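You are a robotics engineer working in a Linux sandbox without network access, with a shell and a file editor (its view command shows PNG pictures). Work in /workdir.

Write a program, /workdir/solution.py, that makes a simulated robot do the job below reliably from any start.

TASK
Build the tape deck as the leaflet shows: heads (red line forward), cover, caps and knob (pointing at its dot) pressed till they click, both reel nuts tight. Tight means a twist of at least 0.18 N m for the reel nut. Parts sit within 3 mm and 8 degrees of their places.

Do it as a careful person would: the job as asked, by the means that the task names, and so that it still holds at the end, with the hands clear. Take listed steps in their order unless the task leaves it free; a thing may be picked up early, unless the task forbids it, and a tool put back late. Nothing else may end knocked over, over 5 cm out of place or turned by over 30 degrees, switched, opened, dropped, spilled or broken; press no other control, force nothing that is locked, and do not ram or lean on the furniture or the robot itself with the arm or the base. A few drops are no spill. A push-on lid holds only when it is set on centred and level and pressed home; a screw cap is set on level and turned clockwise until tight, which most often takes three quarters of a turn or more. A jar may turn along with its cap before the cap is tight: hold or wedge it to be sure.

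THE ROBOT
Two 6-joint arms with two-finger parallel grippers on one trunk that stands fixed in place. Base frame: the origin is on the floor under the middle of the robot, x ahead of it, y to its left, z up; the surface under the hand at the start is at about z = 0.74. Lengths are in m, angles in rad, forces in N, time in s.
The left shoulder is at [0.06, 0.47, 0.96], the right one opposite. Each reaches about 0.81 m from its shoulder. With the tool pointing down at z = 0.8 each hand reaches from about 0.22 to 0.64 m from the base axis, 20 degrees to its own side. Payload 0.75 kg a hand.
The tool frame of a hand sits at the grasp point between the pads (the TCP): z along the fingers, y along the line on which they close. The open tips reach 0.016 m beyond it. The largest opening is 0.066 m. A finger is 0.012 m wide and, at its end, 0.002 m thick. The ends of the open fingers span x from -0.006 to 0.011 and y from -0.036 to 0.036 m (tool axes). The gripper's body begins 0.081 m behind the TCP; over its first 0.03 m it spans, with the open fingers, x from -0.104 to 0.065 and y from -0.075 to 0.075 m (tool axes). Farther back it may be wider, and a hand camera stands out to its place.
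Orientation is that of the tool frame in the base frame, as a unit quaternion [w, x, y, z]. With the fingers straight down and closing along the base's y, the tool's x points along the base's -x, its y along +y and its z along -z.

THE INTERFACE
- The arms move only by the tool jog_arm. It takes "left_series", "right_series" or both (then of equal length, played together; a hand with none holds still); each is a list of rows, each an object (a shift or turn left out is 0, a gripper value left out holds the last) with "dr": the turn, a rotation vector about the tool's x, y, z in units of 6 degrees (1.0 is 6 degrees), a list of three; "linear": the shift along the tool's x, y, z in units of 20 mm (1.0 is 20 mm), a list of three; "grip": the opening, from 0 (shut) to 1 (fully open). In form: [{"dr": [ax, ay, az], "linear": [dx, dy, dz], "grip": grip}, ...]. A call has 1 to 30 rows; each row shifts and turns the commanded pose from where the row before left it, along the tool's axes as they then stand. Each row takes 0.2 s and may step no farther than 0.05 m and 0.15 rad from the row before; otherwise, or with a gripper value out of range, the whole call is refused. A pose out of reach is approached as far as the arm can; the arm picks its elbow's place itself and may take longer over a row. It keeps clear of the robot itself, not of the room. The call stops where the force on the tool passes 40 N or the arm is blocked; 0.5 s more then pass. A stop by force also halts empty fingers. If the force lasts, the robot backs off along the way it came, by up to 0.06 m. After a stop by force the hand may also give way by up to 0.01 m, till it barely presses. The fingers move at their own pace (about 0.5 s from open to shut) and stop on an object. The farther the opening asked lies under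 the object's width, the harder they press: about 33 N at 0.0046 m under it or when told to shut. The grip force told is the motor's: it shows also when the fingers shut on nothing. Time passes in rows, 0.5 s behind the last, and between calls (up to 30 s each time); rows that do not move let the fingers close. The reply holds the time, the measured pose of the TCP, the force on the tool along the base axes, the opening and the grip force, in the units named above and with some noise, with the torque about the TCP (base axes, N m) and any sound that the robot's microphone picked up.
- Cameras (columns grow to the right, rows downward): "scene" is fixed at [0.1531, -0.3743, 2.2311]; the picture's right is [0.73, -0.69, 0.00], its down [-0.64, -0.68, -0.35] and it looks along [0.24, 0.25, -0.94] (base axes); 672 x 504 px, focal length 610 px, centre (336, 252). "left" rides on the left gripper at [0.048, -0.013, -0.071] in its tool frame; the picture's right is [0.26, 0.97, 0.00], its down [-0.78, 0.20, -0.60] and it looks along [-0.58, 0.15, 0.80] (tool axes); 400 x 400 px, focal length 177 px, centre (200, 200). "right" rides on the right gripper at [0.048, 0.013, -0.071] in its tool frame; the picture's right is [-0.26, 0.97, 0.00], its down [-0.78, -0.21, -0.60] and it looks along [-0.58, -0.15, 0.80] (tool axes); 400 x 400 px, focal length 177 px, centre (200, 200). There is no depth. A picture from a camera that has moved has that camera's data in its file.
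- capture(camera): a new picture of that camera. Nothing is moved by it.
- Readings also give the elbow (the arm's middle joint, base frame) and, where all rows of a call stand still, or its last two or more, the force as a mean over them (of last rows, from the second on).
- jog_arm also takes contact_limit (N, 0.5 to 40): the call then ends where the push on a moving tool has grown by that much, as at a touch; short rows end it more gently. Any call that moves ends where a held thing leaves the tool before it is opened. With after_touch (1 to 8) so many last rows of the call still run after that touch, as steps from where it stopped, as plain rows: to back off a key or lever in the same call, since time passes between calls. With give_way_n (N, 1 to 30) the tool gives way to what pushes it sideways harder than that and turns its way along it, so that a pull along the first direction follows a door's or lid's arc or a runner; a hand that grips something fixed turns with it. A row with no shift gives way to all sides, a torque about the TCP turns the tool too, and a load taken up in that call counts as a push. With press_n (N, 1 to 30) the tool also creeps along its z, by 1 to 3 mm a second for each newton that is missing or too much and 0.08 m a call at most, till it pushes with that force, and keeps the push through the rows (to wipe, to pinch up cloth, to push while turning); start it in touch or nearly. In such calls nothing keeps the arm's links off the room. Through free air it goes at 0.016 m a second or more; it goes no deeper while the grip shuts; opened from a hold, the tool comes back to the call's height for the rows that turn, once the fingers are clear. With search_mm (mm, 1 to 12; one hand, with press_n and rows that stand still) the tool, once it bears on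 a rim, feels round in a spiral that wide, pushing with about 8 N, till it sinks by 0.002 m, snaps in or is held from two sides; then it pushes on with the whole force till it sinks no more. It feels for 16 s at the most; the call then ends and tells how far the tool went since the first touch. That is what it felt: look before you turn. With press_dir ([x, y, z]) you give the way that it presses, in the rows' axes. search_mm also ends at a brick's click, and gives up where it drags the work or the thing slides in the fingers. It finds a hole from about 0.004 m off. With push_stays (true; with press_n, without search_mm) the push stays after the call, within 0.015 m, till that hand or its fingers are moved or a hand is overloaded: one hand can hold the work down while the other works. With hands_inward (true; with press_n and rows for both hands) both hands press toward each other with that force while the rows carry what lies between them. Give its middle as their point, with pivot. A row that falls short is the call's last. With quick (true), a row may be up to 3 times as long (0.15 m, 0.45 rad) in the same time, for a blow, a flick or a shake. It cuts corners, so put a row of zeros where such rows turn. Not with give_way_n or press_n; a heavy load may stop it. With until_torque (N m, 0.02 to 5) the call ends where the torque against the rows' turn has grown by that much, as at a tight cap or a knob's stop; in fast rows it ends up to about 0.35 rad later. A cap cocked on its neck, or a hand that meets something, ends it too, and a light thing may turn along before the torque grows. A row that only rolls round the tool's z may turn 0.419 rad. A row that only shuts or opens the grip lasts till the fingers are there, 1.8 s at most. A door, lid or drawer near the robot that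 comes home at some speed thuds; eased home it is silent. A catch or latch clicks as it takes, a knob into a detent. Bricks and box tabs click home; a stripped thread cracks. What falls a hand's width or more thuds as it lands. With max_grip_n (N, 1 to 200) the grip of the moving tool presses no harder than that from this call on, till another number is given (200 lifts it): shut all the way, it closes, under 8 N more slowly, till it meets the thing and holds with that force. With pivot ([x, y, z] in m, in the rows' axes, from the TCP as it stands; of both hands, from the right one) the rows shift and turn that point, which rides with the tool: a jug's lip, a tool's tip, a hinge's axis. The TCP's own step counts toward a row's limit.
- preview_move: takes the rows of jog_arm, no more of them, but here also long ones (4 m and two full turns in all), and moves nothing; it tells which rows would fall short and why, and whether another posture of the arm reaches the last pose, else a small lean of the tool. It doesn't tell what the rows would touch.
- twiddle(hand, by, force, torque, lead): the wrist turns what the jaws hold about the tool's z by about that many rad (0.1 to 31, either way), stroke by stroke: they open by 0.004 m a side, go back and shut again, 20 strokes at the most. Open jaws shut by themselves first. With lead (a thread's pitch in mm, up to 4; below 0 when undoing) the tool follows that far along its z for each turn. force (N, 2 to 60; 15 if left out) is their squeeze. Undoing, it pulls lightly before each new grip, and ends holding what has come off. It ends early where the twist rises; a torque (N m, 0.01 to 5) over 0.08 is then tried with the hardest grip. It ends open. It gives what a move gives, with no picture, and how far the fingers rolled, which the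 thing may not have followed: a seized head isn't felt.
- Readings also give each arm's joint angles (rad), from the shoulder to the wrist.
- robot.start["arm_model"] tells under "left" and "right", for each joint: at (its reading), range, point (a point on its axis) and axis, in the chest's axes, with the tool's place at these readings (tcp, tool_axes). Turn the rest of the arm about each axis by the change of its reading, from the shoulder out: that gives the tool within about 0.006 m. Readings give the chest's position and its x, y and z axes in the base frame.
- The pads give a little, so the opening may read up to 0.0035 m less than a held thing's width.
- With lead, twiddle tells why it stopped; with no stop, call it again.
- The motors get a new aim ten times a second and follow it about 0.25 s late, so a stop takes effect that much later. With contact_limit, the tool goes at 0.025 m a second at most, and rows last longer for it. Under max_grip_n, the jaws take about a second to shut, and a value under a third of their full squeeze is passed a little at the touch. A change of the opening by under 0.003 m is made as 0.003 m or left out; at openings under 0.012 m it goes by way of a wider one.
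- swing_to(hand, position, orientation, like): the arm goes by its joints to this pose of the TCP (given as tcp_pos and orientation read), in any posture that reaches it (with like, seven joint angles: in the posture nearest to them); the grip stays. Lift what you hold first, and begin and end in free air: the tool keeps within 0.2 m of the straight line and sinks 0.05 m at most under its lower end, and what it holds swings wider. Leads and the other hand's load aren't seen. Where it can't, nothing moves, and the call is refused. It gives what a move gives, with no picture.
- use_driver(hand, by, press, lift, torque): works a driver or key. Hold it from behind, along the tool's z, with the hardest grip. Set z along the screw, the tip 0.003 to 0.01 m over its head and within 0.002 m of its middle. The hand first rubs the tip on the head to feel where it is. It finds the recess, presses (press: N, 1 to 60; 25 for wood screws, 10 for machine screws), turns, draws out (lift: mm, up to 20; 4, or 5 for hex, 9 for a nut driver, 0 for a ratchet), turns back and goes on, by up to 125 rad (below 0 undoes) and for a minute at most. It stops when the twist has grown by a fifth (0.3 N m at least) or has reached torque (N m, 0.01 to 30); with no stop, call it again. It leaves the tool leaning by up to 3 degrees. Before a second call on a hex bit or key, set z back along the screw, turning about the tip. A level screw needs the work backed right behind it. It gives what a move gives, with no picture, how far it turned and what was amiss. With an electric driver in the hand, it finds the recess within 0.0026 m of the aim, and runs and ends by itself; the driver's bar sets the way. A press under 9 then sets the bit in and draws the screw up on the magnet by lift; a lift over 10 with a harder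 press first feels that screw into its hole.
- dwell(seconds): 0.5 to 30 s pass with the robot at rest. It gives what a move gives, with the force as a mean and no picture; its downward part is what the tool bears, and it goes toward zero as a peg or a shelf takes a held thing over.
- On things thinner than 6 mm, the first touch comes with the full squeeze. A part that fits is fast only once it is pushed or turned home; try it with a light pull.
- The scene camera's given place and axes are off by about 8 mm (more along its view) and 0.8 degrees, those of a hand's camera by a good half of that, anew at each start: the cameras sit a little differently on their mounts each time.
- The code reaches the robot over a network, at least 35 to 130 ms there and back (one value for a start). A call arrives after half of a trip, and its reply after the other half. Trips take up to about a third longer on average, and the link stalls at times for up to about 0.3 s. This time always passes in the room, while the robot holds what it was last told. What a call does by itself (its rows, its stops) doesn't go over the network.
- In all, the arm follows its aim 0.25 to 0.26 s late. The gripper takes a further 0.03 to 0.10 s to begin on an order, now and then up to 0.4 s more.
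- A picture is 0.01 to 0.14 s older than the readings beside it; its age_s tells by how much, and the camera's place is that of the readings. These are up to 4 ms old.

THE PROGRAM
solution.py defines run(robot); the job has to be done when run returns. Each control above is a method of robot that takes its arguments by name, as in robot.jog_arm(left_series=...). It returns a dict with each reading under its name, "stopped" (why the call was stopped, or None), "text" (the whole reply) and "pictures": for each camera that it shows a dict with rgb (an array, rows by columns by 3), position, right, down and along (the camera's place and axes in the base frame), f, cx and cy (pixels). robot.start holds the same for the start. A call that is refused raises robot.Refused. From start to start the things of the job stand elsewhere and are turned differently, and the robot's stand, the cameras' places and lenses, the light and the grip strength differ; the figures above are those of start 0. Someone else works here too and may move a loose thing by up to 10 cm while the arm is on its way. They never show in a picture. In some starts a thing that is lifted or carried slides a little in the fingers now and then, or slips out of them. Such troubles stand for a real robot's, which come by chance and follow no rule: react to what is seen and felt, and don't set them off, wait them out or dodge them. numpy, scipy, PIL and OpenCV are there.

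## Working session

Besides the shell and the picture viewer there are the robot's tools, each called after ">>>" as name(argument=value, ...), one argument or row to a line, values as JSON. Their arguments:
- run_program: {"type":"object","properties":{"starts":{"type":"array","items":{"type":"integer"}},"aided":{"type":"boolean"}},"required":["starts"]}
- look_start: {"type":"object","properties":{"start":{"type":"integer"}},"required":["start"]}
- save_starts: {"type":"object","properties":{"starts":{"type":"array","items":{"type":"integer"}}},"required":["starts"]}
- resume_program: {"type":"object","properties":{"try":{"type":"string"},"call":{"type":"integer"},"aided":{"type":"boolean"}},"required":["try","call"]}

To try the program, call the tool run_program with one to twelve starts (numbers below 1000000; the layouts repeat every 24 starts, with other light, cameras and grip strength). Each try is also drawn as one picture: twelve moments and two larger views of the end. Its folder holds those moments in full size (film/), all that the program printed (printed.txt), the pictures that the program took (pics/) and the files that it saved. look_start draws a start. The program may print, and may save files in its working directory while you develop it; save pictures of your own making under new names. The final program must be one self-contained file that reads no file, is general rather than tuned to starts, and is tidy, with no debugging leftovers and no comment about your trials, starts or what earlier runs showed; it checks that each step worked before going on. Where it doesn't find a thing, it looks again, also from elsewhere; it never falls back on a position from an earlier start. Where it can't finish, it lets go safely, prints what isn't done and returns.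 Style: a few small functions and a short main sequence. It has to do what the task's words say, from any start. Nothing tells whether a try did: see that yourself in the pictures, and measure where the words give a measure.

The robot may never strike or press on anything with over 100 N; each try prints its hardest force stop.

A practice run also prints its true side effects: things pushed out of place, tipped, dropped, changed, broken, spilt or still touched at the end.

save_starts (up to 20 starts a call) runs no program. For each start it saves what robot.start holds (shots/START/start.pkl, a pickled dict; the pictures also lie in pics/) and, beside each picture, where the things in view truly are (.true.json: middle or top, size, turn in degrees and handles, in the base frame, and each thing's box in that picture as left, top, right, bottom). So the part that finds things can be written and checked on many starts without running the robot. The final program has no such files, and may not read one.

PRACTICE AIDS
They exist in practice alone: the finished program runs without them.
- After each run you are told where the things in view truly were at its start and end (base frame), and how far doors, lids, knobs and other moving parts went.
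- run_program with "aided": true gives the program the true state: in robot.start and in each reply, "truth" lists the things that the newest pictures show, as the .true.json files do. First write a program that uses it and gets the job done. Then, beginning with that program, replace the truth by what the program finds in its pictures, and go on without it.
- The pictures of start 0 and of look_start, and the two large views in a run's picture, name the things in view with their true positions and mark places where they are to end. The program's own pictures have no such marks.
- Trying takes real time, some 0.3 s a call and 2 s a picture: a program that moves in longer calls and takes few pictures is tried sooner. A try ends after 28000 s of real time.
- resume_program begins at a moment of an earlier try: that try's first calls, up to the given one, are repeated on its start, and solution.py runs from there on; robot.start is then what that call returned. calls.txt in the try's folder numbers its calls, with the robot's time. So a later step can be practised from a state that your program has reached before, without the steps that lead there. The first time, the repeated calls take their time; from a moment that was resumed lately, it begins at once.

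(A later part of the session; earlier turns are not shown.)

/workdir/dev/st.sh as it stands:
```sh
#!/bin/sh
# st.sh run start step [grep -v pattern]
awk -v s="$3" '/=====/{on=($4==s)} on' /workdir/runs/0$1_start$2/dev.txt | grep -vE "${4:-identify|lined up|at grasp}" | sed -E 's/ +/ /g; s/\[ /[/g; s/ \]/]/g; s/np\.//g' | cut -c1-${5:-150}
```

```bash
cd /workdir && cat src/g_scene.py
```

```text
# ---------------------------------------------------------------- the things on the table

COUNTS = {'spacer': 3, 'cap': 3, 'guide roller': 2, 'reel table': 2, 'reel nut': 2}
TRAYS, REELS = ('left tray', 'right tray'), ('full reel', 'empty reel')
FIXTURES, LARGE = TRAYS + ('leaflet', 'stand'), REELS + ('cover', 'reel table')
SMALL = tuple(kind for kind in SHAPES if kind not in FIXTURES + LARGE)
ONE_WAY_UP = ('cap', 'reel nut')
PEGS = {'left tray': [(-29, 72), (-29, 27), (-29, -17)], 'right tray': [(30, 80), (30, 28), (30, -26)]}
TRAY, STAND = TABLE + 12 * MM, TABLE + 36 * MM
YAWS = turn(EZ, np.arange(36) * 10 * DEG)
LIKELY, SURE = .45, .5      # agreement of a part with pictures from afar and from close by
UNSEEN = [block((-300, 300), (-700, 700), 0)] + [block((200 + 25 * i, 600), (-330, 330), -25 + 45 * i) for i in range(6)]


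def over_deck(points, margin=0.):
    return (abs(points[..., :2]) < PLATE + margin).all(-1)


class Part:
    def __init__(self, kind, pose, score=1.):
        self.kind, self.shape, self.pose, self.score = kind, SHAPES[kind], pose, score
        self.checked = self.fitted = False

    @property
    def middle(self):
        return self.pose[:3, 3]

    def top(self):
        return place(self.pose, self.shape.hull)[:, 2].max()

    def merit(self):
        """Of two parts seen in one place, the one that explains more."""
        return (self.score - .2) * self.shape.scale ** .5

    def outlines(self):
        """Point sets that stand for the part in a Room."""
        if self.kind == 'leaflet':
            return [place(self.pose, box_points((x, x + 50), (-220, 220), (0, 10), 1000)) for x in range(-160, 140, 50)]
        if self.kind in TRAYS:
            return [place(self.pose, P) for P in [self.shape.hull] + [disc(*peg, 3, 12) for peg in PEGS[self.kind]]]
        if self.on_stand():
            return self.stand().outlines()
        return [place(self.pose, P) for P in np.split(self.shape.hull, [8] if self.kind.endswith('head') else [])]

    def on_stand(self):
        return self.kind in REELS and STAND < self.middle[2] < STAND + .012

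    def stand(self):
        return Part('stand', shift(*self.middle[:2], (TABLE + STAND) / 2))

    def covers(self, points, margin=0.):
        """Whether points lie within the part's outline."""
        local = abs(place(inv(self.pose), points))
        if self.shape.is_round:
            local[..., 0], local[..., 1] = norm(local[..., :2], axis=-1), 0
        return (local < self.shape.size / 2 + margin).all(-1)

    def overlaps(self, other):
        return ((self.kind in FIXTURES) == (other.kind in FIXTURES)
                and (self.covers(other.middle, 3 * MM) or other.covers(self.middle, 3 * MM)))


def missing(parts, kinds=LARGE + SMALL):
    return [kind for kind in kinds if sum(p.kind == kind for p in parts) < COUNTS.get(kind, 1)]


def room_of(parts, more=()):
    roofs = [(p.middle.tolist(), 64 * MM, 6.5 * MM) for p in parts if p.on_stand()]
    return Room(DECK + [points for p in parts for points in p.outlines()] + list(more), roofs)


def lying(shape, R):
    """The shape turned by R, with its lowest point at height zero."""
    return shift(z=-place(R, shape.hull)[:, 2].min()) @ R


def rests(kind):
    """The ways in which a kind of thing lies on a level surface."""
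    shape, upright, flipped, side = SHAPES[kind], np.eye(4), turn(EX, np.pi), turn(EX, np.pi / 2)
    if kind == 'leaflet':
        return [lying(shape, turn(EY, -60 * DEG))]
    if kind in FIXTURES + REELS + ('cover',):
        return [lying(shape, upright)]
    if kind.endswith('head'):
        return [shift(z=10 * MM)] + [lying(shape, R) for R in (upright, flipped, *(side @ YAWS[::9]))]
    if kind == 'knob':
        return [lying(shape, R) for R in (upright, flipped, *(side @ YAWS[::9]))]
    return [lying(shape, R) for R in ((upright, flipped, side) if kind in ONE_WAY_UP else (upright, side))]


def leanings(kind):
    """Ways in which a small round part may lean on something."""
    tilts = (20, 35, 55) if kind in SMALL and SHAPES[kind].is_round else ()
    return [lying(SHAPES[kind], turn(EX, tilt * DEG)) for tilt in tilts]


def all_ways(kind):
    return rests(kind) + leanings(kind)


def floors(kind, spot, parts):
    """Heights of what a thing at that spot may lie on."""
    if kind in FIXTURES:
        return [TABLE]
    lowest = [0.] if over_deck(spot, .005) else [STAND, TABLE] if kind in REELS else [TABLE]
    return lowest + [p.top() for p in parts if p.kind in TRAYS + LARGE and p.covers(np.r_[spot[:2], p.middle[2]], .015)]


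def resting_starts(kind, spot, parts, ways):
    """For each of some ways to lie at a spot, poses to start a search from; only a tray has holes for plugs."""
    yaws = YAWS[np.arange(-2, 3)] if kind in FIXTURES else YAWS
    return [shift(*spot[:2], z) @ yaws @ way for z in floors(kind, spot, parts) for way in ways
            if abs(z - TRAY) < MM or place(way, SHAPES[kind].hull)[:, 2].min() > -MM]


def sight(picture, points, parts):
    """How well a picture shows the points: from nearby, from above, and not behind fingers, deck or reels."""
    ray = picture.camera[:3, 3] - points

    def at_height(z):
        return points + ray * (z - points[..., 2:]) / ray[..., 2:]
    hidden = over_deck(at_height(0), .004) & (points[..., 2] < 0)
    for reel in (p for p in parts if p.on_stand()):
        hidden |= reel.covers(at_height(reel.middle[2])) & (points[..., 2] < STAND)
    steep = np.maximum(ray[..., 2], 0) / norm(ray, axis=-1)
    return sample(picture.free, picture.project(points)) * ~hidden * steep ** 4 / (ray * ray).sum(-1)


def best_views(pictures, point, parts, count=4):
    worth = np.array([sight(p, point[None], parts)[0] for p in pictures])
    return [pictures[i] for i in np.argsort(-worth)[:count] if worth[i] > .08 * worth.max()]


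class Overview:
    """Pictures laid together over the table, to tell where a paint shows."""
    CELL = 3 * MM

    def __init__(self, pictures, parts, deck_too):
        self.pictures, self.parts, self.looks = pictures, parts, {}
        x, y = np.meshgrid(np.arange(-.32, .4, self.CELL), np.arange(-.7, .76, self.CELL), indexing='ij')
        self.points = np.stack([x, y, 0 * x], -1)
        self.points[..., 2] = np.where(over_deck(self.points, .004), 0, TABLE)
        self.allowed = (x > TABLE_EDGE - .03) & (deck_too | (self.points[..., 2] < 0))
        for leaflet in (p for p in parts if p.kind == 'leaflet'):
            local = place(inv(leaflet.pose), self.points)
            self.allowed &= (local[..., 2] > .03) | (abs(local[..., 1]) > .33)

    def evidence(self, paint, height):
        if height not in self.looks:
            points = self.points + height * EZ
            self.looks[height] = [(np.float32(p.project(points)), np.float32(sight(p, points, self.parts) * self.allowed))
                                  for p in self.pictures]
        shown = sum(sample(layer(p, paint, 2), uv) * worth for p, (uv, worth) in zip(self.pictures, self.looks[height]))
        return shown / (1000 * sum(worth for _, worth in self.looks[height]) + 500)

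    def patches(self, paint, size, heights, count):
        """The spots that look most like a patch of that paint and size."""
        maps, size = [self.evidence(paint, h) for h in heights], size / self.CELL
        blobs = np.max([cv2.GaussianBlur(m, (0, 0), .3 * size) - cv2.GaussianBlur(m, (0, 0), .6 * size) for m in maps], 0)
        peaks = np.argwhere((blobs == cv2.dilate(blobs, np.ones((int(size * .6) * 2 + 1,) * 2))) & (blobs > .04))
        return [self.points[i] + heights[0] * EZ for i in sorted(map(tuple, peaks), key=lambda i: -blobs[i])[:count]]

    def candidates(self, kind):
        shape = SHAPES[kind]
        if kind not in SMALL:
            return self.patches(shape.paint, shape.scale, (.048, .024) if kind in REELS else (.024,), 5)
        spots = []
        for paint in {'black': ('black', 'steel', 'brass'), 'steel': ('steel', 'black')}.get(shape.paint, [shape.paint]):
            for new in self.patches(paint, .02, (.012, .024), 14 if paint == shape.paint else 10):
                if all(norm(new - old) > .01 for old in spots):
                    spots.append(new)
        return spots

    def sightings(self, kind, ways):
        """Likely places of a kind of thing that lies in one of these ways, as parts, the best first."""
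        spots = [s for s in self.candidates(kind) if not any(p.covers(s) for p in self.parts if p.kind not in FIXTURES)]
        found, distinct = [guess(kind, best_views(self.pictures, s, self.parts), s, self.parts, ways) for s in spots], []
        for part in sorted(filter(None, found), key=lambda part: -part.score):
            if not any(part.overlaps(p) for p in self.parts + distinct):
                distinct.append(part)
        return distinct


def guess(kind, pictures, spot, parts, ways):
    """A part of that kind near the spot, if the pictures allow for one."""
    if pictures:
        starts, doubt = np.concatenate(resting_starts(kind, spot, parts, ways)), .002 + .1 * SHAPES[kind].scale
        pose, score = search(SHAPES[kind], pictures[:2], starts, [doubt, doubt, 0, 0, 0, .1], max(400, 4 * len(starts)), 4)
        if score > .5 * LIKELY:
            starts[:, :2, 3] = pose[:2, 3]
            return Part(kind, *search(SHAPES[kind], pictures, starts, [doubt / 2, doubt / 2, 0, 0, 0, .1], 900))


def find_leaflet(pictures):
    views = best_views(pictures, np.array([.3, 0, 0]), [])
    starts = shift(.37, 0, TABLE) @ rests('leaflet')[0]
    return Part('leaflet', *search(SHAPES['leaflet'], views, starts[None], [.04, .07, 0, 0, 0, .25], 3000, 14))


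def take_stock(pictures, parts):
    """Adds to the parts the things that the pictures show, the plainest kinds first."""
    for kinds, ways in ((TRAYS, rests), (LARGE, rests), (('reel nut', 'cap'), rests), (SMALL, rests), (SMALL, all_ways)):
        overview = Overview(pictures, parts, False)
        found = [new for kind in missing(parts, kinds) for new in overview.sightings(kind, ways(kind))]
        for new in sorted(found, key=Part.merit, reverse=True):
            if new.score > LIKELY and missing(parts, [new.kind]) and not any(new.overlaps(p) for p in parts):
                parts.append(new)


def tilt(pose, other):
    """Angle between the ways up of two poses, as seen from the part."""
    return angle_between(pose[2, :3], other[2, :3])


def locate(kind, pictures, spot, parts):
    """A part near a spot: lying in one of its ways, or leaning if that fits clearly better."""
    def fits(ways, parts):
        found = [search(shape, pictures, starts, [4 * MM, 4 * MM, 0, 0, 0, .1], 700, 7) for starts in resting_starts(kind, spot, parts, ways)]
        return [pose for pose, _ in sorted(found, key=lambda f: -f[1])]
    shape = SHAPES[kind]
    poses = fits(rests(kind), parts)
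    level = max((Part(kind, *search(shape, pictures, pose[None], [MM, MM, 0, 0, 0, .05], 300)) for pose in poses[:3]), key=Part.merit)
    starts = np.array(poses[:4])
    starts[:, :3, 3] = level.middle
    leaning = max((Part(kind, *search(shape, pictures, np.array(s), [2 * MM, 2 * MM, 2 * MM, a, a, a], 1800, 12))
                   for s, a in ((starts, .4), (fits(leanings(kind), [])[:2], .1)) if len(s)), key=Part.merit)
    ground = room_of(parts).above(leaning.middle + circle(shape.size.max() / 2 + 2 * MM), 0)
    gain = .06 if np.ptp(ground) > 2 * MM else .2
    part = leaning if leaning.score > level.score + gain and tilt(leaning.pose, level.pose) > 9 * DEG else level
    part.pose = orient(kind, part.pose, pictures)
    return part


def identify(kind, pictures, spot, parts):
    """The part at a spot: of the expected kind, unless another kind explains the pictures clearly better."""
    part = locate(kind, pictures, spot, parts)
    others = missing([p for p in parts if p.fitted], SMALL) if kind in SMALL else []
    rivals = [guess(other, pictures, spot, parts, rests(other)) for other in others if other != kind]
    say('identify', kind, '%.2f' % part.score, [(r.kind, round(float(r.score), 2)) for r in rivals if r and r.overlaps(part)])
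    rivals = [r for r in rivals if r and r.overlaps(part) and r.score > SURE and r.merit() > 1.15 * part.merit()]
    return locate(max(rivals, key=Part.merit).kind, pictures, spot, parts) if rivals else part
```

```bash
cd /workdir && awk '/=====/{exit} {print}' runs/031_start96/dev.txt | sed -E 's/ +/ /g; s/\[ /[/g' | cut -c1-170 | head -60; dev/st.sh 31 96 14 'identify|lined up|at grasp' 170 | head -30; cat dev/v.py
```

```text
 842 1597 ===== 14 reel table
 849 1616 inspected reel table [-253.67 248.48 -49.85] -> reel table [-246.56 247.97 -49.85] up [0. 1. 0.] score -0.11
 855 1628 seek reel table 3
 873 1663 seek reel table 8
 912 1731 seek reel table 18
 950 1792 seek reel table 18 [-260 306 -66] 0.54 [-258 477 -66] 0.51 [-258 -459 -66] 0.47 [-243 -274 -49] 0.46
 957 1808 inspected reel table [-260.69 306.34 -66.5] -> reel table [-255.3 306.17 -49.85] up [0. 1. 0.] score -0.11
 963 1822 inspected reel table [-258.49 477.45 -66.5] -> reel table [-252.85 469.23 -49.85] up [0. 1. 0.] score -0.14
 970 1839 inspected reel table [-258.91 -459.23 -66.5] -> reel table [-260.52 -455.46 -49.85] up [0. 1. 0.] score -0.04
 976 1850 inspected reel table [-243.58 -274.15 -49.85] -> reel table [-246.37 -282.35 -49.85] up [0. 1. 0.] score -0.01
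1016 1913 seek reel table 18 [-243 34 -49] 0.41 [-30 24 24] 0.29
1023 1928 inspected reel table [-243.27 34.37 -49.85] -> reel table [-259.92 40.94 -49.85] up [0. 1. 0.] score -0.05
1029 1939 inspected reel table [-30.62 24.4 24.65] -> reel table [-34.13 10.8 22.97] up [0.31 0.95 0.02] score 0.28
1035 1953 inspected reel table [180.9 -409.93 -66.5] -> reel table [180.32 -410.21 -66.5] up [0. 0. 1.] score 1.10
1035 1953 move right tool z [0.62 0.34 -0.71] x [0.62 0.34 0.71] way [0. 0. 1.] cost 3.9
1037 1955 hover reel table score 1.19 moved [0.17 -0.31 0.]
1043 1963 gripped 48.8 of 49.3 miss in tool [-0.76 0.37 0.62 -0.91 -0.61 -1.35]
1045 1964 gauge 1.04 was 0.83 shift [0.52 0.03 0.88] turn [0. -0.03 0.] w 48.8
1045 1964 next True [58. 80. 8.] up [0. 0. 1.] tool z [0.24 0.66 -0.71] cost 2.6
1047 1968 gauge 1.03 was 0.71 shift [0.36 0.04 1.25] turn [0. 0.79 0.] w 48.8
1054 1984 searched False [0.48 -0.24 28.35] sank
1056 1988 pressed False [0.63 -0.12 28.18] [-4.6, -3.1, 2.1]
1064 2005 examined reel table [-0.01 -0.38 -0.63 0. 0. 0.] score 1.04
"""v.py run start n[,n..] ...: the pictures behind the notes at these calls, with the fitted shape."""
exec(open('/workdir/dev/o.py').read())
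ims=[]; run=int(sys.argv[1]); size=int(os.environ.get('S',170)); cols=int(os.environ.get('C',8))
for a in sys.argv[2:]:
    s,ns=a.split(':'); R=Run(run,int(s))
    for n in map(int,ns.split(',')):
        for m in [m for m in R.meta if m['n']==n and not m.get('pic')]:
            kind=[m[k] for k in('inspected','examined','watched','gauge') if k in m][0]; sh=SHAPES[kind]
            for v in m.get('views',[n]):
                p=R.pic(v); M=m.get('pose',m.get('seen'))
                if 'gauge' in m: p.from_hand()
                ims.append(show(sh,M,p,'%s %d %s %.2f'%(s,v,kind[:6],m['score']),size) if not os.environ.get('RAW') else overlay(p,text='%s %d %s'%(s,v,kind[:6]),centre=M[:3,3],rad=sh.size.max()*.6+float(os.environ['RAW']),size=size,gamma=.8))
montage(ims,cols)
```

```bash
cd /workdir && cat dev/o.py && ls dev && ls runs/031_start96 && cat src/f_vision.py
```

```text
import os,glob,json,pickle,time,sys,copy
from PIL import Image
for _f in sorted(glob.glob('/workdir/src/*.py')): exec(compile(open(_f).read(),_f,'exec'))
np.set_printoptions(precision=3, suppress=True, linewidth=220)
def say(*a): print(*a)
class FakeRobot:
    def __init__(s,n): s.start=pickle.load(open(f'/workdir/shots/{n%24}/start.pkl','rb'))
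def loadrun(run,start=None,own=False):
    d=glob.glob(f'/workdir/runs/{run:03d}_start{"*" if start is None else start}')[0] if isinstance(run,int) else run
    D=pickle.load(open(d+'/dump.pkl','rb')); n=int(d.split('start')[-1].split('_')[0]); arms={}
    for k,v in D['arms'].items():
        a=arms[k]=Arm(FakeRobot(n),k); a.cal,a.doubt,a.nominal_mount=v['cal'],v['doubt'],v['nominal_mount']
    pics=[]
    for i,p in enumerate(D['pics']):
        a=arms[p['arm']]; a.q,a.width=p['q'],p['width']; c=a.cal
        if own: a.cal=p['cal']
        P=Picture(a,dict(rgb=p['rgb'],f=p['f'],cx=200,cy=200)); P.tag=p['tag']; P.index=i; P.cal0=p['cal']; pics.append(P); a.cal=c
    return arms,pics,D
def truth(n): return json.load(open(glob.glob(f'/workdir/shots/{n%24}/pics/*scene*.true.json')[0]))['things']
def montage(ims, cols, name='/tmp/m.png'):
    h = max(i.shape[0] for i in ims); w = max(i.shape[1] for i in ims)
    W = np.zeros((h * ((len(ims) + cols - 1) // cols), w * cols, 3), np.uint8)
    for k, i in enumerate(ims): W[k // cols * h:k // cols * h + i.shape[0], k % cols * w:k % cols * w + i.shape[1]] = i
    Image.fromarray(W).save(name)
def overlay(p,pts=(),k=1,text='',centre=None,rad=None,size=200,gamma=1):
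    if centre is None: A=np.array([[k,0,(k-1)/2],[0,k,(k-1)/2.]]); n=int(400*k)
    else:
        Y=place(p.view,np.array(centre)); u=p.pixels(Y); k=size/2/(rad/norm(Y)*p.focal*(norm(Y)/Y[2])**1.5); n=size; A=np.array([[k,0,n/2-k*u[0]],[0,k,n/2-k*u[1]]])
    im=cv2.warpAffine(255*(p.rgb/255)**gamma,A,(n,n),flags=cv2.INTER_CUBIC).clip(0,255).astype(np.uint8)
    for X,c in zip(pts,[(255,0,255),(0,255,255),(0,255,0),(255,255,0)]*20):
        X=np.asarray(X)
        if not len(X): continue
        uv=X if X.shape[-1]==2 else p.project(X)
        for u in np.clip(uv@A[:,:2].T+A[:,2],-99,3000): cv2.circle(im,np.int32(u*16),11,c,-1,cv2.LINE_AA,4)
    cv2.putText(im,str(text),(3,13),0,.45,(255,255,0),1); return im

_loadrun=loadrun
def loadrun(run,start=None,own=False):
    arms,pics,D=_loadrun(run,start,own)
    for p,d in zip(pics,D['pics']): p.truth=d.get('truth')
    for a in arms.values(): a.white=D['arms'][a.name].get('white') if D['arms'][a.name].get('white') is not None else plate_colour([p for p in pics if p.arm is a][:8]) if any(p.arm is a for p in pics) else None
    return arms,pics,D

NAME={'roller spacer':'spacer','roller cap':'cap','head cover':'cover'}
def seen_edges(shape,M,p):
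    E=shape.edges; eye=place(inv(M),p.camera[:3,3]); f=lambda n:((eye-E[:,:3])*n).sum(1)>0
    a,b=f(E[:,6:9]),f(E[:,9:12]); return place(M,E[(a^b)|(a&b&(E[:,12]>0)),:3])
def marks(shape,M,p):
    o=[np.zeros((0,3))]; eye=place(inv(M),p.camera[:3,3])
    for k,S in shape.spots.items():
        if k in('red','steel') and k!=shape.paint: o.append(place(M,S[(S[:,6]>0)&(((eye-S[:,:3])*S[:,3:6]).sum(1)>0),:3]))
    if 'green' in shape.spots and shape.paint!='green': o.append(place(M,[[0,0,-.018]]))
    return np.concatenate(o)
def show(shape,M,p,text='',size=160,gamma=.8):
    return overlay(p,[seen_edges(shape,M,p),marks(shape,M,p)],text=text,centre=M[:3,3],rad=shape.size.max()*.6+.012,size=size,gamma=gamma)

def ortho(pics,z=TABLE,cell=.002,xr=(-.28,.42),yr=(-.62,.68)):
    x,y=np.meshgrid(np.arange(xr[1],xr[0],-cell),np.arange(yr[1],yr[0],-cell),indexing='ij'); P=np.stack([x,y,0*x+z],-1); A=0;W=1e-12
    for p in pics:
        uv=p.project(P); d=p.camera[:3,3]-P; w=sample(p.free,uv)*(d[...,2]/norm(d,axis=-1))**30*(place(p.view,P)[...,2]>.02)
        A=A+sample(p.rgb,uv)*w[...,None]; W=W+w
    return np.uint8(np.clip(A/W[...,None],0,255))

def runfolder(run,start): return glob.glob(f'/workdir/runs/{run:03d}_start{start}*')[0]
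def metas(run,start):
    f=open(runfolder(run,start)+'/meta.pkl','rb'); o=[]
    while True:
        try: o.append(pickle.load(f))
        except Exception: return o
class Run:
    def __init__(s,run,start):
        s.dir=runfolder(run,start); s.meta=metas(run,start); s.pics={m['n']:m for m in s.meta if m.get('pic')}; s.files=dict(zip(s.pics,sorted(glob.glob(s.dir+'/pics/*.png'),key=lambda f:int(os.path.basename(f).split('_')[0]))[-len(s.pics):])); s.robot=FakeRobot(start); s.arms={k:Arm(s.robot,k) for k in('left','right')}
    def pic(s,n):
        m=s.pics[n]; a=copy.copy(s.arms[m['arm']]); a.cal,a.nominal_mount,a.q,a.width,a.white=m['cal'],m['mount'],m['q'],m['width'],m['white']
        P=Picture(a,dict(rgb=np.array(Image.open(s.files[n]).convert('RGB')),f=m['f'],cx=200,cy=200)); P.n=n; P.by=m['by']; P.truth=m['truth']; return P
    def by(s,word): return [n for n,m in s.pics.items() if word in m['by']]

def note(**k): pass
def stock(d,name='stock.pkl'):
    D=pickle.load(open(getattr(d,'dir',d)+'/'+name,'rb')); o=[]
    for d in D['parts']: p=Part(d['kind'],d['pose'],d['score']); p.__dict__.update(d); o.append(p)
    return o
def bench_of(start,names=('inspected.pkl','stock.pkl')):
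    for name in names:
        fs=sorted(glob.glob(f'/workdir/runs/*_start{start}/{name}'))
        if fs: break
    b=Bench(FakeRobot(start)); D=pickle.load(open(fs[-1],'rb'))
    for a,d in zip(b.arms,D['arms']): a.__dict__.update({k:v for k,v in d.items() if k in('cal','doubt','nominal_mount','white')})
    b.parts=stock(os.path.dirname(fs[-1]),name); return b
ba0.py
ba1.pkl
ba1.py
ba2.py
ba3.pkl
ba3.py
ba4.pkl
ba4.py
ba5.py
cfg.py
colours.pkl
cramp.py
cramp2.py
decks.pkl
decks.py
dry.py
edit.py
exp1.py
exp10.py
exp2.py
exp3.py
exp4.py
exp5.py
exp6.py
exp7.py
exp8.py
exp9.py
geo.py
gripview.py
hooks.py
j.sh
k2.py
kinfit.py
kit.py
o.py
off.py
selfcol.pkl
st.sh
sum.py
t_fail.py
t_loc.py
t_plan.py
t_survey.py
top.py
v.py
vis0.py
after0.pkl
after1.pkl
after10.pkl
after11.pkl
after12.pkl
after13.pkl
after14.pkl
after15.pkl
after16.pkl
after17.pkl
after18.pkl
after19.pkl
after2.pkl
after3.pkl
after4.pkl
after5.pkl
after6.pkl
after7.pkl
after8.pkl
after9.pkl
calls.txt
dev.txt
film
film.png
jog.txt
meta.pkl
pics
printed.txt
solution.py
stock.pkl


# ---------------------------------------------------------------- finding a shape's pose in pictures

BLURS = (3.2, 1.5, 0)


def paint_map(picture, name):
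    """How much each pixel looks like a paint, from 0 to 1."""
    r, g, b = np.moveaxis(picture.rgb / np.float32(picture.arm.white), -1, 0)
    red, blue = np.log((r + 12) / (g + 12)), np.log((b + 12) / (g + 12))
    purple, warm = red + blue, (red - blue) / 2
    return {'red': lambda: ramp(purple, .12, .45) * ramp(red, .1, .3) * ramp(r, 10, 40),
            'green': lambda: ramp(red, .1, -.1) * ramp(blue, -.04, -.16) * ramp(purple, -.15, -.35),
            'blue': lambda: ramp(warm, -.05, -.25) * ramp(blue, .1, .25),
            'teal': lambda: ramp(red, -.03, -.15) * ramp(abs(blue - .02), .25, .12) * ramp(purple, 0, -.1),
            'brass': lambda: np.maximum(ramp(purple, -.1, -.3) * ramp(red, -.2, -.08), .6 * ramp(g, 215, 240)),
            'pine': lambda: ramp(purple, -.02, -.12) * ramp(warm, .04, .14) * ramp(g, 50, 90),
            'steel': lambda: ramp(abs(warm), .2, .1) * ramp(abs(purple - .03), .2, .1) * ramp(g, 25, 85),
            'white': lambda: ramp(abs(warm), .3, .15) * ramp(g / (cv2.GaussianBlur(g, (0, 0), 3) + 5), 1, 1.4),
            'black': lambda: ramp(abs(warm) + g / 1000, .28, .17) * ramp(abs(purple - .04), .3, .15) * ramp(g, 170, 80),
            'hole': lambda: ramp(g / (cv2.GaussianBlur(g, (0, 0), 3) + 5), .9, .4)}[name]()


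def edge_map(rgb):
    """Direction (as a doubled angle) and sharpness of colour edges, near 1 on any clear edge."""
    r, g, b = np.moveaxis(cv2.GaussianBlur(rgb, (0, 0), .6), -1, 0)
    level = cv2.GaussianBlur(r + g + b, (0, 0), 2.5) + 60
    shares = np.stack([r - g, b - g], -1) / (r + g + b + 40)[..., None]
    slope = [cv2.Scharr(np.dstack([r + g + b, shares]), -1, *d, scale=1 / 32) for d in ((1, 0), (0, 1))]
    dx, dy = (np.dstack([s[..., 0] / level, 6 * s[..., 1:]]) for s in slope)
    doubled = np.dstack([(dy * dy - dx * dx).sum(2), -2 * (dx * dy).sum(2)])
    size = np.sqrt(np.hypot(doubled[..., 0], doubled[..., 1])) + 1e-6
    return doubled / (size * (cv2.dilate(size, np.ones((3, 3))) + .07))[..., None]


def layer(picture, name, level):
    """A picture's map of edges or of one paint at a level of blur, in thousandths."""
    if (name, level) not in picture.layers:
        if BLURS[level]:
            gain = 1 + .45 * BLURS[level] if name == 'edges' else 1
            made = gain * cv2.GaussianBlur(np.float32(layer(picture, name, 2)), (0, 0), BLURS[level] * (1 if name == 'edges' else .6))
        elif name == 'edges':
            made = 1000 * edge_map(picture.rgb) * picture.free[..., None]
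        else:
            made = 1000 * paint_map(picture, name) * picture.free
        picture.layers[name, level] = np.int16(made)
    return picture.layers[name, level]


def look_up(image, u, v):
    return cv2.remap(image, u, v, cv2.INTER_LINEAR)


def agreement(shape, poses, picture, level):
    """How well each pose of the shape explains the picture: about 1 where all fits, 0 where nothing is seen."""
    M = np.float32(picture.view @ poses)
    R, t = M[:, :3, :3], M[:, :3, 3:]
    eye = -(t * R).sum(1)
    focal, (cx, cy) = np.float32(picture.focal), np.float32(picture.centre)
    size = np.float32(shape.scale * focal / max(np.median(t[:, 2]), .03))

    def project(points):
        x, y, z = np.moveaxis((R.reshape(-1, 3) @ points.T).reshape(len(R), 3, -1) + t, 1, 0)
        zoom = focal / np.maximum(z, .01)
        return x * zoom, y * zoom, zoom

    def facing(points, normals):
        return eye @ normals.T - (points * normals).sum(1)

    E = shape.edges
    u, v, zoom = project(E[:, :3])
    du, dv, dz = np.moveaxis((R.reshape(-1, 3) @ E[:, 3:6].T).reshape(len(R), 3, -1), 1, 0)
    du, dv = du - u * dz / focal, dv - v * dz / focal
    length = np.sqrt(du * du + dv * dv) + np.float32(1e-9)
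    one, other = facing(E[:, :3], E[:, 6:9]) > 0, facing(E[:, :3], E[:, 9:12]) > 0
    found = look_up(layer(picture, 'edges', level), u + cx, v + cy)
    fits = (found[..., 0] * (du * du - dv * dv) + found[..., 1] * (2 * du * dv)) / (1000 * length)
    fits -= np.float32(.15) * length * look_up(picture.free, u + cx, v + cy)
    score = (fits * zoom * ((one ^ other) + (one & other) * E[:, 12])).sum(1) / (3.5 * size)
    middle = t[:, :2, 0] * focal / t[:, 2]
    across = np.sign((u - middle[:, :1]) * dv - (v - middle[:, 1:]) * du) * (.06 * size + 1) / length
    inside, outside = (look_up(layer(picture, shape.paint, level), u + cx + k * dv, v + cy - k * du) for k in (-across, across))
    seen = look_up(picture.free, u + cx + across * dv, v + cy - across * du)
    score += ((inside - outside) * seen * length * zoom * (one ^ other)).sum(1) / (9000 * size)
    for paint, S in shape.spots.items():
        u, v, zoom = project(S[:, :3])
        area = np.maximum(facing(S[:, :3], S[:, 3:6]), 0) * zoom * zoom * zoom * (S[:, 6] / focal)
        if shape.mirror and paint in (shape.paint, 'hole'):
            view, up = unit(eye), np.float32(picture.up @ poses[:, :3, :3])
            area *= .2 + .8 * ramp(2 * (view @ S[:, 3:6].T) * (up @ S[:, 3:6].T) - (view * up).sum(1)[:, None], -.1, .3)
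        shown = look_up(layer(picture, paint, level), u + cx, v + cy) / np.float32(1000) - S[:, 7]
        score += (shown * area * look_up(picture.free, u + cx, v + cy)).sum(1) / size ** 2 * (.4 if paint == shape.paint else 1)
    return score


def jitter(poses, noise):
    """Poses shifted and turned about their own origins, along the axes of the frame they are given in."""
    moved = poses.copy()
    moved[:, :3, :3] = Rotation.from_rotvec(noise[:, 3:]).as_matrix() @ poses[:, :3, :3]
    moved[:, :3, 3] += noise[:, :3]
    return moved


def surprise(poses, expected, shifts, angle):
    """What it costs poses to differ from the expected one, given the usual shifts along the axes and the usual turn."""
    moved = (poses[:, :3, 3] - expected[:3, 3]) / shifts
    turned = norm(poses[:, :3, :3] - expected[:3, :3], axis=(1, 2)) / (2 ** .5 * angle)
    return .05 * (np.log1p(moved ** 2).sum(1) + np.log1p(turned ** 2))


def search(shape, pictures, starts, spread, count=600, rounds=9, cost=lambda poses: 0):
    """Best pose and its agreement, sought around the starts; spread gives the doubt in shift and turn."""
    spread = np.array(spread, float)
    pixel = np.mean([norm(p.camera[:3, 3] - starts[0, :3, 3]) / p.focal for p in pictures])
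    one_pixel = np.repeat([pixel, pixel / (.6 * shape.scale)], 3)
    poses = starts[np.arange(count) % len(starts)]
    poses, kept = jitter(poses, RANDOM.normal(size=(count, 6)) * spread), poses[:0]
    few = max(count // 4, 60)
    for step in np.geomspace(max(2.5, .03 * shape.scale / pixel), .12, rounds):
        level = 0 if step > 2 else 1 if step > .8 else 2
        poses = np.r_[kept, poses]
        score = np.mean([agreement(shape, poses, p, level) for p in pictures], 0)
        order = np.argsort(cost(poses) - score)
        kept = poses[order[:max(3, int(few * min(step, 2.5) / 12))]]
        noise = RANDOM.normal(size=(few, 6)) * np.minimum(.6 * step * one_pixel, .5 * spread)
        poses = jitter(kept[np.arange(few) % len(kept)], noise)
    return kept[0], score[order[0]]


def tones(picture, poses, lines, normal, mix):
    """A mix of the logarithms of red and green along lines on one face of each pose, and how well that face is seen."""
    uv = picture.project(place(poses, lines.reshape(-1, 3) * MM))
    tone = np.log(sample(picture.rgb, uv) / picture.arm.white + 25)[..., :2] @ mix
    facing = unit(place(inv(poses), [picture.camera[:3, 3]])[:, 0] - lines.mean((0, 1)) * MM) @ normal
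    return tone.reshape(len(poses), len(lines), -1).mean(2), ramp(facing, .15, .45) * ramp(sample(picture.free, uv).mean(1), .6, 1)


def weighed(findings):
    return sum(value * weight for value, weight in findings) / np.maximum(sum(weight for _, weight in findings), 1)


def stripe_shown(pictures, poses, start, end, normal, mix, leeway):
    """By how much a line, sought a few half millimetres to either side, stands out from both of its sides."""
    lines = np.linspace(start, end, 8) + np.arange(-6 - leeway, 7 + leeway)[:, None, None] * EY / 2
    return weighed([(np.maximum(t[:, 6:-6] - np.maximum(t[:, :-12], t[:, 12:]), 0).max(1), weight)
                    for t, weight in (tones(p, poses, lines, normal, mix) for p in pictures)])


def orient(kind, pose, pictures):
    """The pose turned till the knob's pointer, the cover's open front or a head's red line lies where it is seen."""
    if kind == 'knob':
        spins = turn(EZ, np.arange(360) * DEG)
        poses = pose @ np.r_[spins, turn(EX, np.pi) @ spins]
        shown = stripe_shown(pictures, poses, (3, 0, 9.3), (11, 0, 9.3), EZ, [0, .2], 2)
        shown = gaussian_filter1d(shown.reshape(2, -1), 5, mode='wrap').ravel()
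    elif kind == 'cover':
        poses, face = pose @ turn(EZ, [0, np.pi]), np.stack(grid([-24], np.linspace(-45, 45, 12), np.linspace(-12, 9, 6)), -1)
        shown = weighed([(t[:, 0] - .05, weight) for t, weight in (tones(p, poses, face[None], -EX, [1, -1]) for p in pictures)])
    elif kind.endswith('head'):
        poses = pose @ turn(EZ, np.arange(4) * np.pi / 2)
        shown = (stripe_shown(pictures, poses, (-9.5, 0, 10), (-3, 0, 10), EZ, [.35, -.35], 6)
                 + stripe_shown(pictures, poses, (-11, 0, -6), (-11, 0, 8), -EX, [.35, -.35], 6))
    else:
        return pose
    say('orient', kind, shown.argmax(), '%.2f %.2f' % (shown.max(), shown[0]))
    return poses[shown.argmax()] if shown.max() - np.median(shown) > .05 else pose
```

```bash
cd /workdir && for a in "96 3" "98 6" "100 0" "100 6" "101 0" "101 6" "101 9" "104 4" "109 9"; do echo "--- $a"; dev/st.sh 31 $a 'identify|lined up|at grasp|gauge|orient|next|searched|pressed|set down|gripped|examined' 150 | head -14; done
```

```text
--- 96 3
 345 648 ===== 3 cover
 354 669 inspected cover [67.67 528.34 -57.] -> cover [71.53 533.01 -57.] up [0. 0. 1.] score 0.15
 360 678 seek cover 3 [152 526 -56] 1.35
 368 691 inspected cover [152.31 526.26 -57.] -> cover [152.77 526.55 -57.] up [0. 0. 1.] score 1.60
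 376 707 inspected cover [152.77 526.55 -57.] -> cover [153.02 526.67 -57.] up [0. 0. 1.] score 1.63
 376 707 move left tool z [0.17 -0.02 -0.98] x [-0.97 0.14 -0.17] way [0. 0. 1.] cost 8.2
 378 712 hover cover score 1.56 moved [-1.39 -0.2 0.]
 407 758 inspected cover [-185. 130. -55.5] -> cover [-185.64 135.39 -57.] up [0. 0. 1.] score 1.23
 407 758 move right tool z [-0. 0.34 -0.94] x [-0. 0.94 0.34] way [0. 0. 1.] cost 1.6
 410 768 hover cover score 1.82 moved [0.64 0.38 0.]
 448 834 pushed home True [-1.04 -0.37 -2.43] [-2.3, -1.4, -0.2]
--- 98 6
 578 1135 ===== 6 spacer
 584 1146 inspected spacer [223.39 337.2 -18.35] -> spacer [220.54 322.98 -18.35] up [0. 1. 0.] score 0.16
 590 1154 seek spacer 3 [-59 358 -64] 0.41 [-166 214 -52] 0.31 [-184 200 -64] 0.30 [170 337 -64] 0.27 [-64 332 -52] 0.13
 596 1167 inspected spacer [-59.3 358.11 -64.96] -> spacer [-71.68 368.88 -63.99] up [-0.16 0.92 0.37] score 0.31
 602 1178 inspected spacer [-166.39 214.55 -52.96] -> spacer [-174.85 210.79 -66.35] up [0. 1. 0.] score 0.08
 608 1188 inspected spacer [-184.65 200.9 -64.96] -> spacer [-195.12 196.58 -66.35] up [0. 1. 0.] score 0.45
 614 1200 inspected spacer [170.02 337.87 -64.96] -> spacer [179.75 332.66 -18.35] up [0. 1. 0.] score 0.00
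 633 1240 seek spacer 8 [-17 -257 -66] 0.45 [-21 -331 -66] 0.38 [158 320 -65] 0.33 [102 -298 -65] 0.30 [-18 -295 -54] 0.25 [119 -352 -65] 0.24
 640 1259 inspected spacer [-17.83 -257.19 -66.35] -> spacer [-16.89 -262.61 -70.91] up [0.2 0.92 0.35] score 0.16
 647 1275 inspected spacer [-21.34 -331.24 -66.35] -> spacer [-20.58 -320.79 -65.5] up [-0.07 0.95 0.3] score 0.23
 654 1291 inspected spacer [158.41 320.88 -65.73] -> spacer [156.08 314.91 -69.12] up [0.5 0.07 -0.86] score 0.25
 661 1308 inspected spacer [102.76 -298.95 -65.73] -> spacer [106.52 -301. -73.21] up [-0.07 0.48 -0.87] score 0.34
 699 1381 seek spacer 18 [-193 196 -65] 0.57 [-19 -303 -66] 0.08 [135 281 -65] 0.03
 706 1400 inspected spacer [-19.49 -303.02 -66.35] -> spacer [-19.7 -298.82 -67.38] up [0.48 0.88 0.07] score 0.23
--- 100 0
 64 100 ===== 0 erase head
 73 129 inspected erase head [-275.87 -436.19 -64.5] -> erase head [-284.63 -426.39 -63.5] up [1. 0. 0.] score 0.20
 79 136 seek erase head 3 [-241 -271 -64] 0.94 [-212 -258 -64] 0.39 [-231 -325 -64] 0.37 [-262 -321 -64] 0.23 [-249 -341 -64] 0.21 [-241 -451 -63] 0.0
 87 152 inspected erase head [-241.56 -271.21 -64.5] -> erase head [-224.63 -274.83 -64.5] up [0. 0. -1.] score 0.09
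 91 158 PRINT One view is left out: the right arm does not get where it should.
 97 170 inspected erase head [-212.6 -258.2 -64.5] -> erase head [-228.77 -256.73 -64.5] up [0. 0. -1.] score 0.10
 105 186 inspected erase head [-231.56 -325.29 -64.5] -> erase head [-227.91 -332.05 -64.5] up [0. -1. 0.] score -0.01
 113 195 inspected erase head [-262.08 -321.23 -64.5] -> erase head [-265.57 -322.16 -64.5] up [0. 0. -1.] score 0.25
 131 227 seek erase head 8 [-4 198 -64] 1.57 [197 367 -40] 0.74 [-80 -190 -44] 0.42 [-78 -170 -56] 0.39 [28 -179 -64] 0.32
 140 251 inspected erase head [-4.34 198.25 -64.5] -> erase head [-4.8 198.53 -64.5] up [0. -1. 0.] score 1.33
 150 274 inspected erase head [-4.8 198.53 -64.5] -> erase head [-5.06 198.64 -64.5] up [0. -1. 0.] score 1.24
 150 274 move left tool z [-0.05 -0.34 -0.94] x [-0.13 -0.93 0.34] way [0. 0. 1.] cost 5.8
 152 280 hover erase head score 1.47 moved [-0.18 0.43 0.]
 180 324 inspected erase head [5. 150. 10.] -> erase head [7.77 148.08 10.] up [0. -1. 0.] score 1.32
--- 100 6
 475 921 ===== 6 spacer
 481 938 inspected spacer [-176.65 12.86 -69.5] -> spacer [-177.23 12.29 -69.5] up [0. 0. 1.] score 0.42
 487 949 seek spacer 3 [-175 12 -67] 1.19 [-72 232 -64] 0.32
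 493 962 inspected spacer [-175.66 12.1 -67.01] -> spacer [-177.37 12.62 -69.5] up [0. 0. 1.] score 0.57
 499 979 inspected spacer [-177.37 12.62 -69.5] -> spacer [-177.54 12.16 -69.5] up [0. 0. 1.] score 0.56
 499 979 move right tool z [-0. 0. -1.] x [0.93 -0.36 -0.] way [0. 0. 1.] cost 0.2
 501 982 hover spacer score 1.40 moved [-0.06 0.16 0.]
--- 101 0
 64 98 ===== 0 erase head
 73 134 inspected erase head [-277.11 -436.43 -64.5] -> erase head [-278.78 -449.16 -63.5] up [1. 0. 0.] score 0.21
 79 143 seek erase head 3 [-240 -264 -64] 1.05 [-240 -302 -64] 0.46 [-208 -195 -64] 0.43 [-240 -336 -64] 0.34 [-241 -427 -63] 0.31
 87 157 inspected erase head [-240.14 -264.21 -64.5] -> erase head [-238.56 -262.4 -64.5] up [0. 0. -1.] score -0.08
 95 171 inspected erase head [-240.32 -302.38 -64.5] -> erase head [-224.41 -300.34 -64.5] up [0. 0. -1.] score -0.12
 103 187 inspected erase head [-208.68 -195.21 -64.5] -> erase head [-225.24 -200.7 -64.5] up [0. 1. 0.] score -0.05
 111 200 inspected erase head [-240.41 -336.98 -64.5] -> erase head [-224.77 -337.92 -63.5] up [1. 0. 0.] score 0.03
 130 236 seek erase head 8 [19 223 -64] 1.74 [-71 -236 -52] 0.43 [-24 324 -56] 0.29
 139 258 inspected erase head [19.28 223.58 -64.5] -> erase head [20.81 222.86 -64.5] up [0. -1. 0.] score 1.21
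 147 274 inspected erase head [20.81 222.86 -64.5] -> erase head [20.08 222.14 -64.5] up [0. -1. 0.] score 1.34
 147 274 move left tool z [0.17 -0.02 -0.98] x [0.97 -0.14 0.17] way [0. 0. 1.] cost 5.1
 150 286 hover erase head score 1.16 moved [1.1 1.09 0.]
 178 334 inspected erase head [-115. 150. 11.5] -> erase head [-114.42 152.07 10.] up [0. -1. 0.] score 1.22
 178 334 move right tool z [0. 0.64 -0.77] x [0.01 0.77 0.64] way [0. 0. 1.] cost 2.4
--- 101 6
 518 1053 ===== 6 spacer
 527 1072 inspected spacer [76.69 396.07 -69.5] -> spacer [76.63 395.58 -69.5] up [0. 0. 1.] score 0.17
 533 1082 seek spacer 3 [117 436 -69] 1.21 [-118 240 -53] 0.47 [-28 223 -65] 0.43 [159 334 -64] 0.37 [108 329 -65] 0.37 [-133 400 -65] 0.27
 539 1094 inspected spacer [117.67 436.7 -69.5] -> spacer [117.65 436.36 -69.5] up [0. 0. 1.] score 1.28
 545 1105 inspected spacer [117.65 436.36 -69.5] -> spacer [117.83 436.44 -69.5] up [0. 0. 1.] score 1.26
 545 1105 move left tool z [0. -0. -1.] x [-0.99 0.13 -0.] way [0. 0. 1.] cost 3.0
 547 1112 hover spacer score 1.42 moved [0.23 0.02 0.]
 571 1146 inspected spacer [-195. 150. -68.] -> spacer [-193.93 148.24 -69.5] up [0. 0. 1.] score 1.34
 571 1146 move right tool z [-0. 0. -1.] x [0.93 -0.36 -0.] way [0. 0. 1.] cost 0.2
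 575 1159 hover spacer score 1.36 moved [-1.32 -0.74 0.]
--- 101 9
 690 1396 ===== 9 guide roller
 709 1432 seek guide roller 8 [99 155 13] 0.50 [100 -140 14] 0.44 [0 -153 13] 0.39 [163 298 -61] 0.39 [146 318 -15] 0.38 [52 153 13] 0.37
 716 1450 inspected guide roller [99.49 155.73 13.3] -> guide roller [101.52 154.49 13.3] up [0. 1. 0.] score 0.27
 723 1465 inspected guide roller [100.9 -140.82 14.91] -> guide roller [109.45 -147.01 7.] up [0. 0. 1.] score 0.09
 729 1477 inspected guide roller [-0.56 -153.57 13.3] -> guide roller [-13.28 -148.93 7.] up [0. 0. 1.] score 0.09
 736 1488 inspected guide roller [163.28 298.72 -61.14] -> guide roller [174.15 289.39 -19.5] up [0. 0. 1.] score 0.31
 778 1570 seek guide roller 18 [-239 385 -61] 0.69 [-136 -151 14] 0.65 [21 -299 -61] 0.59 [-241 306 -61] 0.53 [-241 274 -61] 0.53 [-242 485 -61] 0.51
 785 1583 inspected guide roller [-239.4 385.82 -61.2] -> guide roller [-228.02 386.87 -61.2] up [0. 1. 0.] score 0.12
 792 1598 inspected guide roller [-136.39 -151.47 14.91] -> guide roller [-127.43 -147.52 13.3] up [0. 1. 0.] score 0.37
 798 1611 inspected guide roller [21.36 -299.45 -61.14] -> guide roller [21.51 -298.43 -62.11] up [-0.06 0.55 0.83] score 0.59
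 804 1624 inspected guide roller [21.51 -298.43 -62.11] -> guide roller [21.71 -298.72 -62.07] up [-0.12 0.53 0.84] score 0.56
 804 1624 move right tool z [0.22 -0.09 -0.97] x [0.98 0.01 0.22] way [-0.22 0.09 0.97] cost 2.5
 806 1627 hover guide roller score 0.45 moved [-0.43 -0.21 0.]
 806 1627 PRINT Trouble with the guide roller: it is no longer where it was.
--- 104 4
 306 609 ===== 4 knob
 314 626 inspected knob [-157.06 233.77 -54.] -> knob [-141.22 230.84 -50.] up [-1. -0. 0.] score -0.21
 320 640 seek knob 3 [-122 301 -53] 0.94 [30 344 -59] 0.77 [-241 167 -61] 0.54 [-108 49 47] 0.52 [-247 260 -61] 0.41 [-242 123 -61] 0.16
 326 653 inspected knob [-122.28 301.49 -54.] -> knob [-122.86 300.98 -54.] up [0. 0. 1.] score 1.29
 332 668 inspected knob [-122.86 300.98 -54.] -> knob [-122.79 301.17 -54.] up [0. 0. 1.] score 1.28
 332 668 move left tool z [-0. -0.13 -0.99] x [-0.04 -0.99 0.13] way [0. 0. 1.] cost 0.5
 334 671 hover knob score 1.62 moved [0.28 -0.02 0.]
 371 746 pushed home True [0.71 0.27 -3.63] [-1.2, 1.5, 0.2]
--- 109 9
 569 1199 ===== 9 guide roller
 575 1209 inspected guide roller [0.31 -369.74 -67.5] -> guide roller [0.2 -369.73 -67.5] up [0. 0. 1.] score 1.12
 575 1209 move right tool z [0.13 0.01 -0.99] x [0.99 0.04 0.13] way [0. 0. 1.] cost 0.2
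 578 1218 hover guide roller score 1.37 moved [0.04 0.09 0.]
 585 1227 PRINT Trouble with the guide roller: the fingers did not close on it properly.
 585 1227 TROUBLE the fingers did not close on it properly
 590 1233 deck 1.00 [0.04 -0.11 -0. -0. -0. -1.41]
 596 1244 inspected guide roller [0.24 -369.64 -67.5] -> guide roller [-6.64 -362.65 -62.25] up [0.24 0.95 -0.18] score 0.05
 602 1252 seek guide roller 3 [0 -469 -67] 1.32 [113 -158 14] 0.63 [113 -127 14] 0.61 [-120 -233 -61] 0.59 [-114 -249 -49] 0.56 [-149 -145 -61] 0.47
 608 1263 inspected guide roller [-0.02 -469.77 -67.5] -> guide roller [0.44 -469.72 -67.5] up [0. 0. 1.] score 1.19
 614 1274 inspected guide roller [0.44 -469.72 -67.5] -> guide roller [0.49 -469.77 -67.5] up [0. 0. 1.] score 1.14
 614 1274 move right tool z [-0.02 0.13 -0.99] x [-0.13 0.98 0.13] way [0. 0. 1.] cost 0.9
 616 1277 hover guide roller score 1.06 moved [-0.02 0.08 0.]
```

```bash
cd /workdir && export OMP_NUM_THREADS=1 OPENBLAS_NUM_THREADS=1 && C=6 S=200 RAW=.02 python3 dev/v.py 31 98:608 100:481,493 101:798 && cp /tmp/m.png /tmp/m1.png; dev/st.sh 31 98 6 'identify|lined up|at grasp|gauge|orient|next|searched|pressed|set down|gripped|examined' 150 | tail -12
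```

```text
 706 1400 inspected spacer [-19.49 -303.02 -66.35] -> spacer [-19.7 -298.82 -67.38] up [0.48 0.88 0.07] score 0.23
 713 1419 inspected spacer [135.49 281.27 -65.73] -> spacer [139.54 280.69 -68.38] up [0.03 0.57 0.82] score 0.20
 751 1488 seek spacer 18 [71 -515 -67] 1.15 [22 455 -69] 0.93 [-198 194 -65] 0.80 [135 278 -65] 0.25 [158 322 -65] 0.20
 757 1504 inspected spacer [71.47 -515.85 -67.01] -> pinch roller [68.84 -516.2 -67.5] up [0. 0. 1.] score 1.55
 765 1525 inspected spacer [22.71 455.21 -69.5] -> spacer [23.23 456.58 -69.5] up [0. 0. 1.] score 1.05
 772 1542 inspected spacer [-198.19 194.25 -65.73] -> spacer [-195.46 196.09 -66.35] up [0. 1. 0.] score 0.57
 778 1555 inspected spacer [-195.46 196.09 -66.35] -> spacer [-195.69 196.13 -66.35] up [0. 1. 0.] score 0.58
 778 1555 move left tool z [0.25 0.57 -0.78] x [0.05 0.8 0.6] way [0. 0. 1.] cost 6.9
 780 1560 hover spacer score 0.71 moved [1.3 -0.15 0.]
 804 1598 inspected spacer [-205. 10. -69.5] -> spacer [-205.57 9.7 -69.5] up [0. 0. 1.] score 0.94
 804 1598 move right tool z [0.13 0. -0.99] x [0.99 0.01 0.13] way [0. 0. 1.] cost 0.5
 809 1615 hover spacer score 1.46 moved [-0.24 0.77 0.]Traceback (most recent call last):
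  File "/workdir/dev/v.py", line 5, in <module>
    s,ns=a.split(':'); R=Run(run,int(s))
                         ~~~^^^^^^^^^^^^
  File "<string>", line 72, in __init__
TypeError: Arm.__init__() missing 1 required positional argument: 'heard'
```

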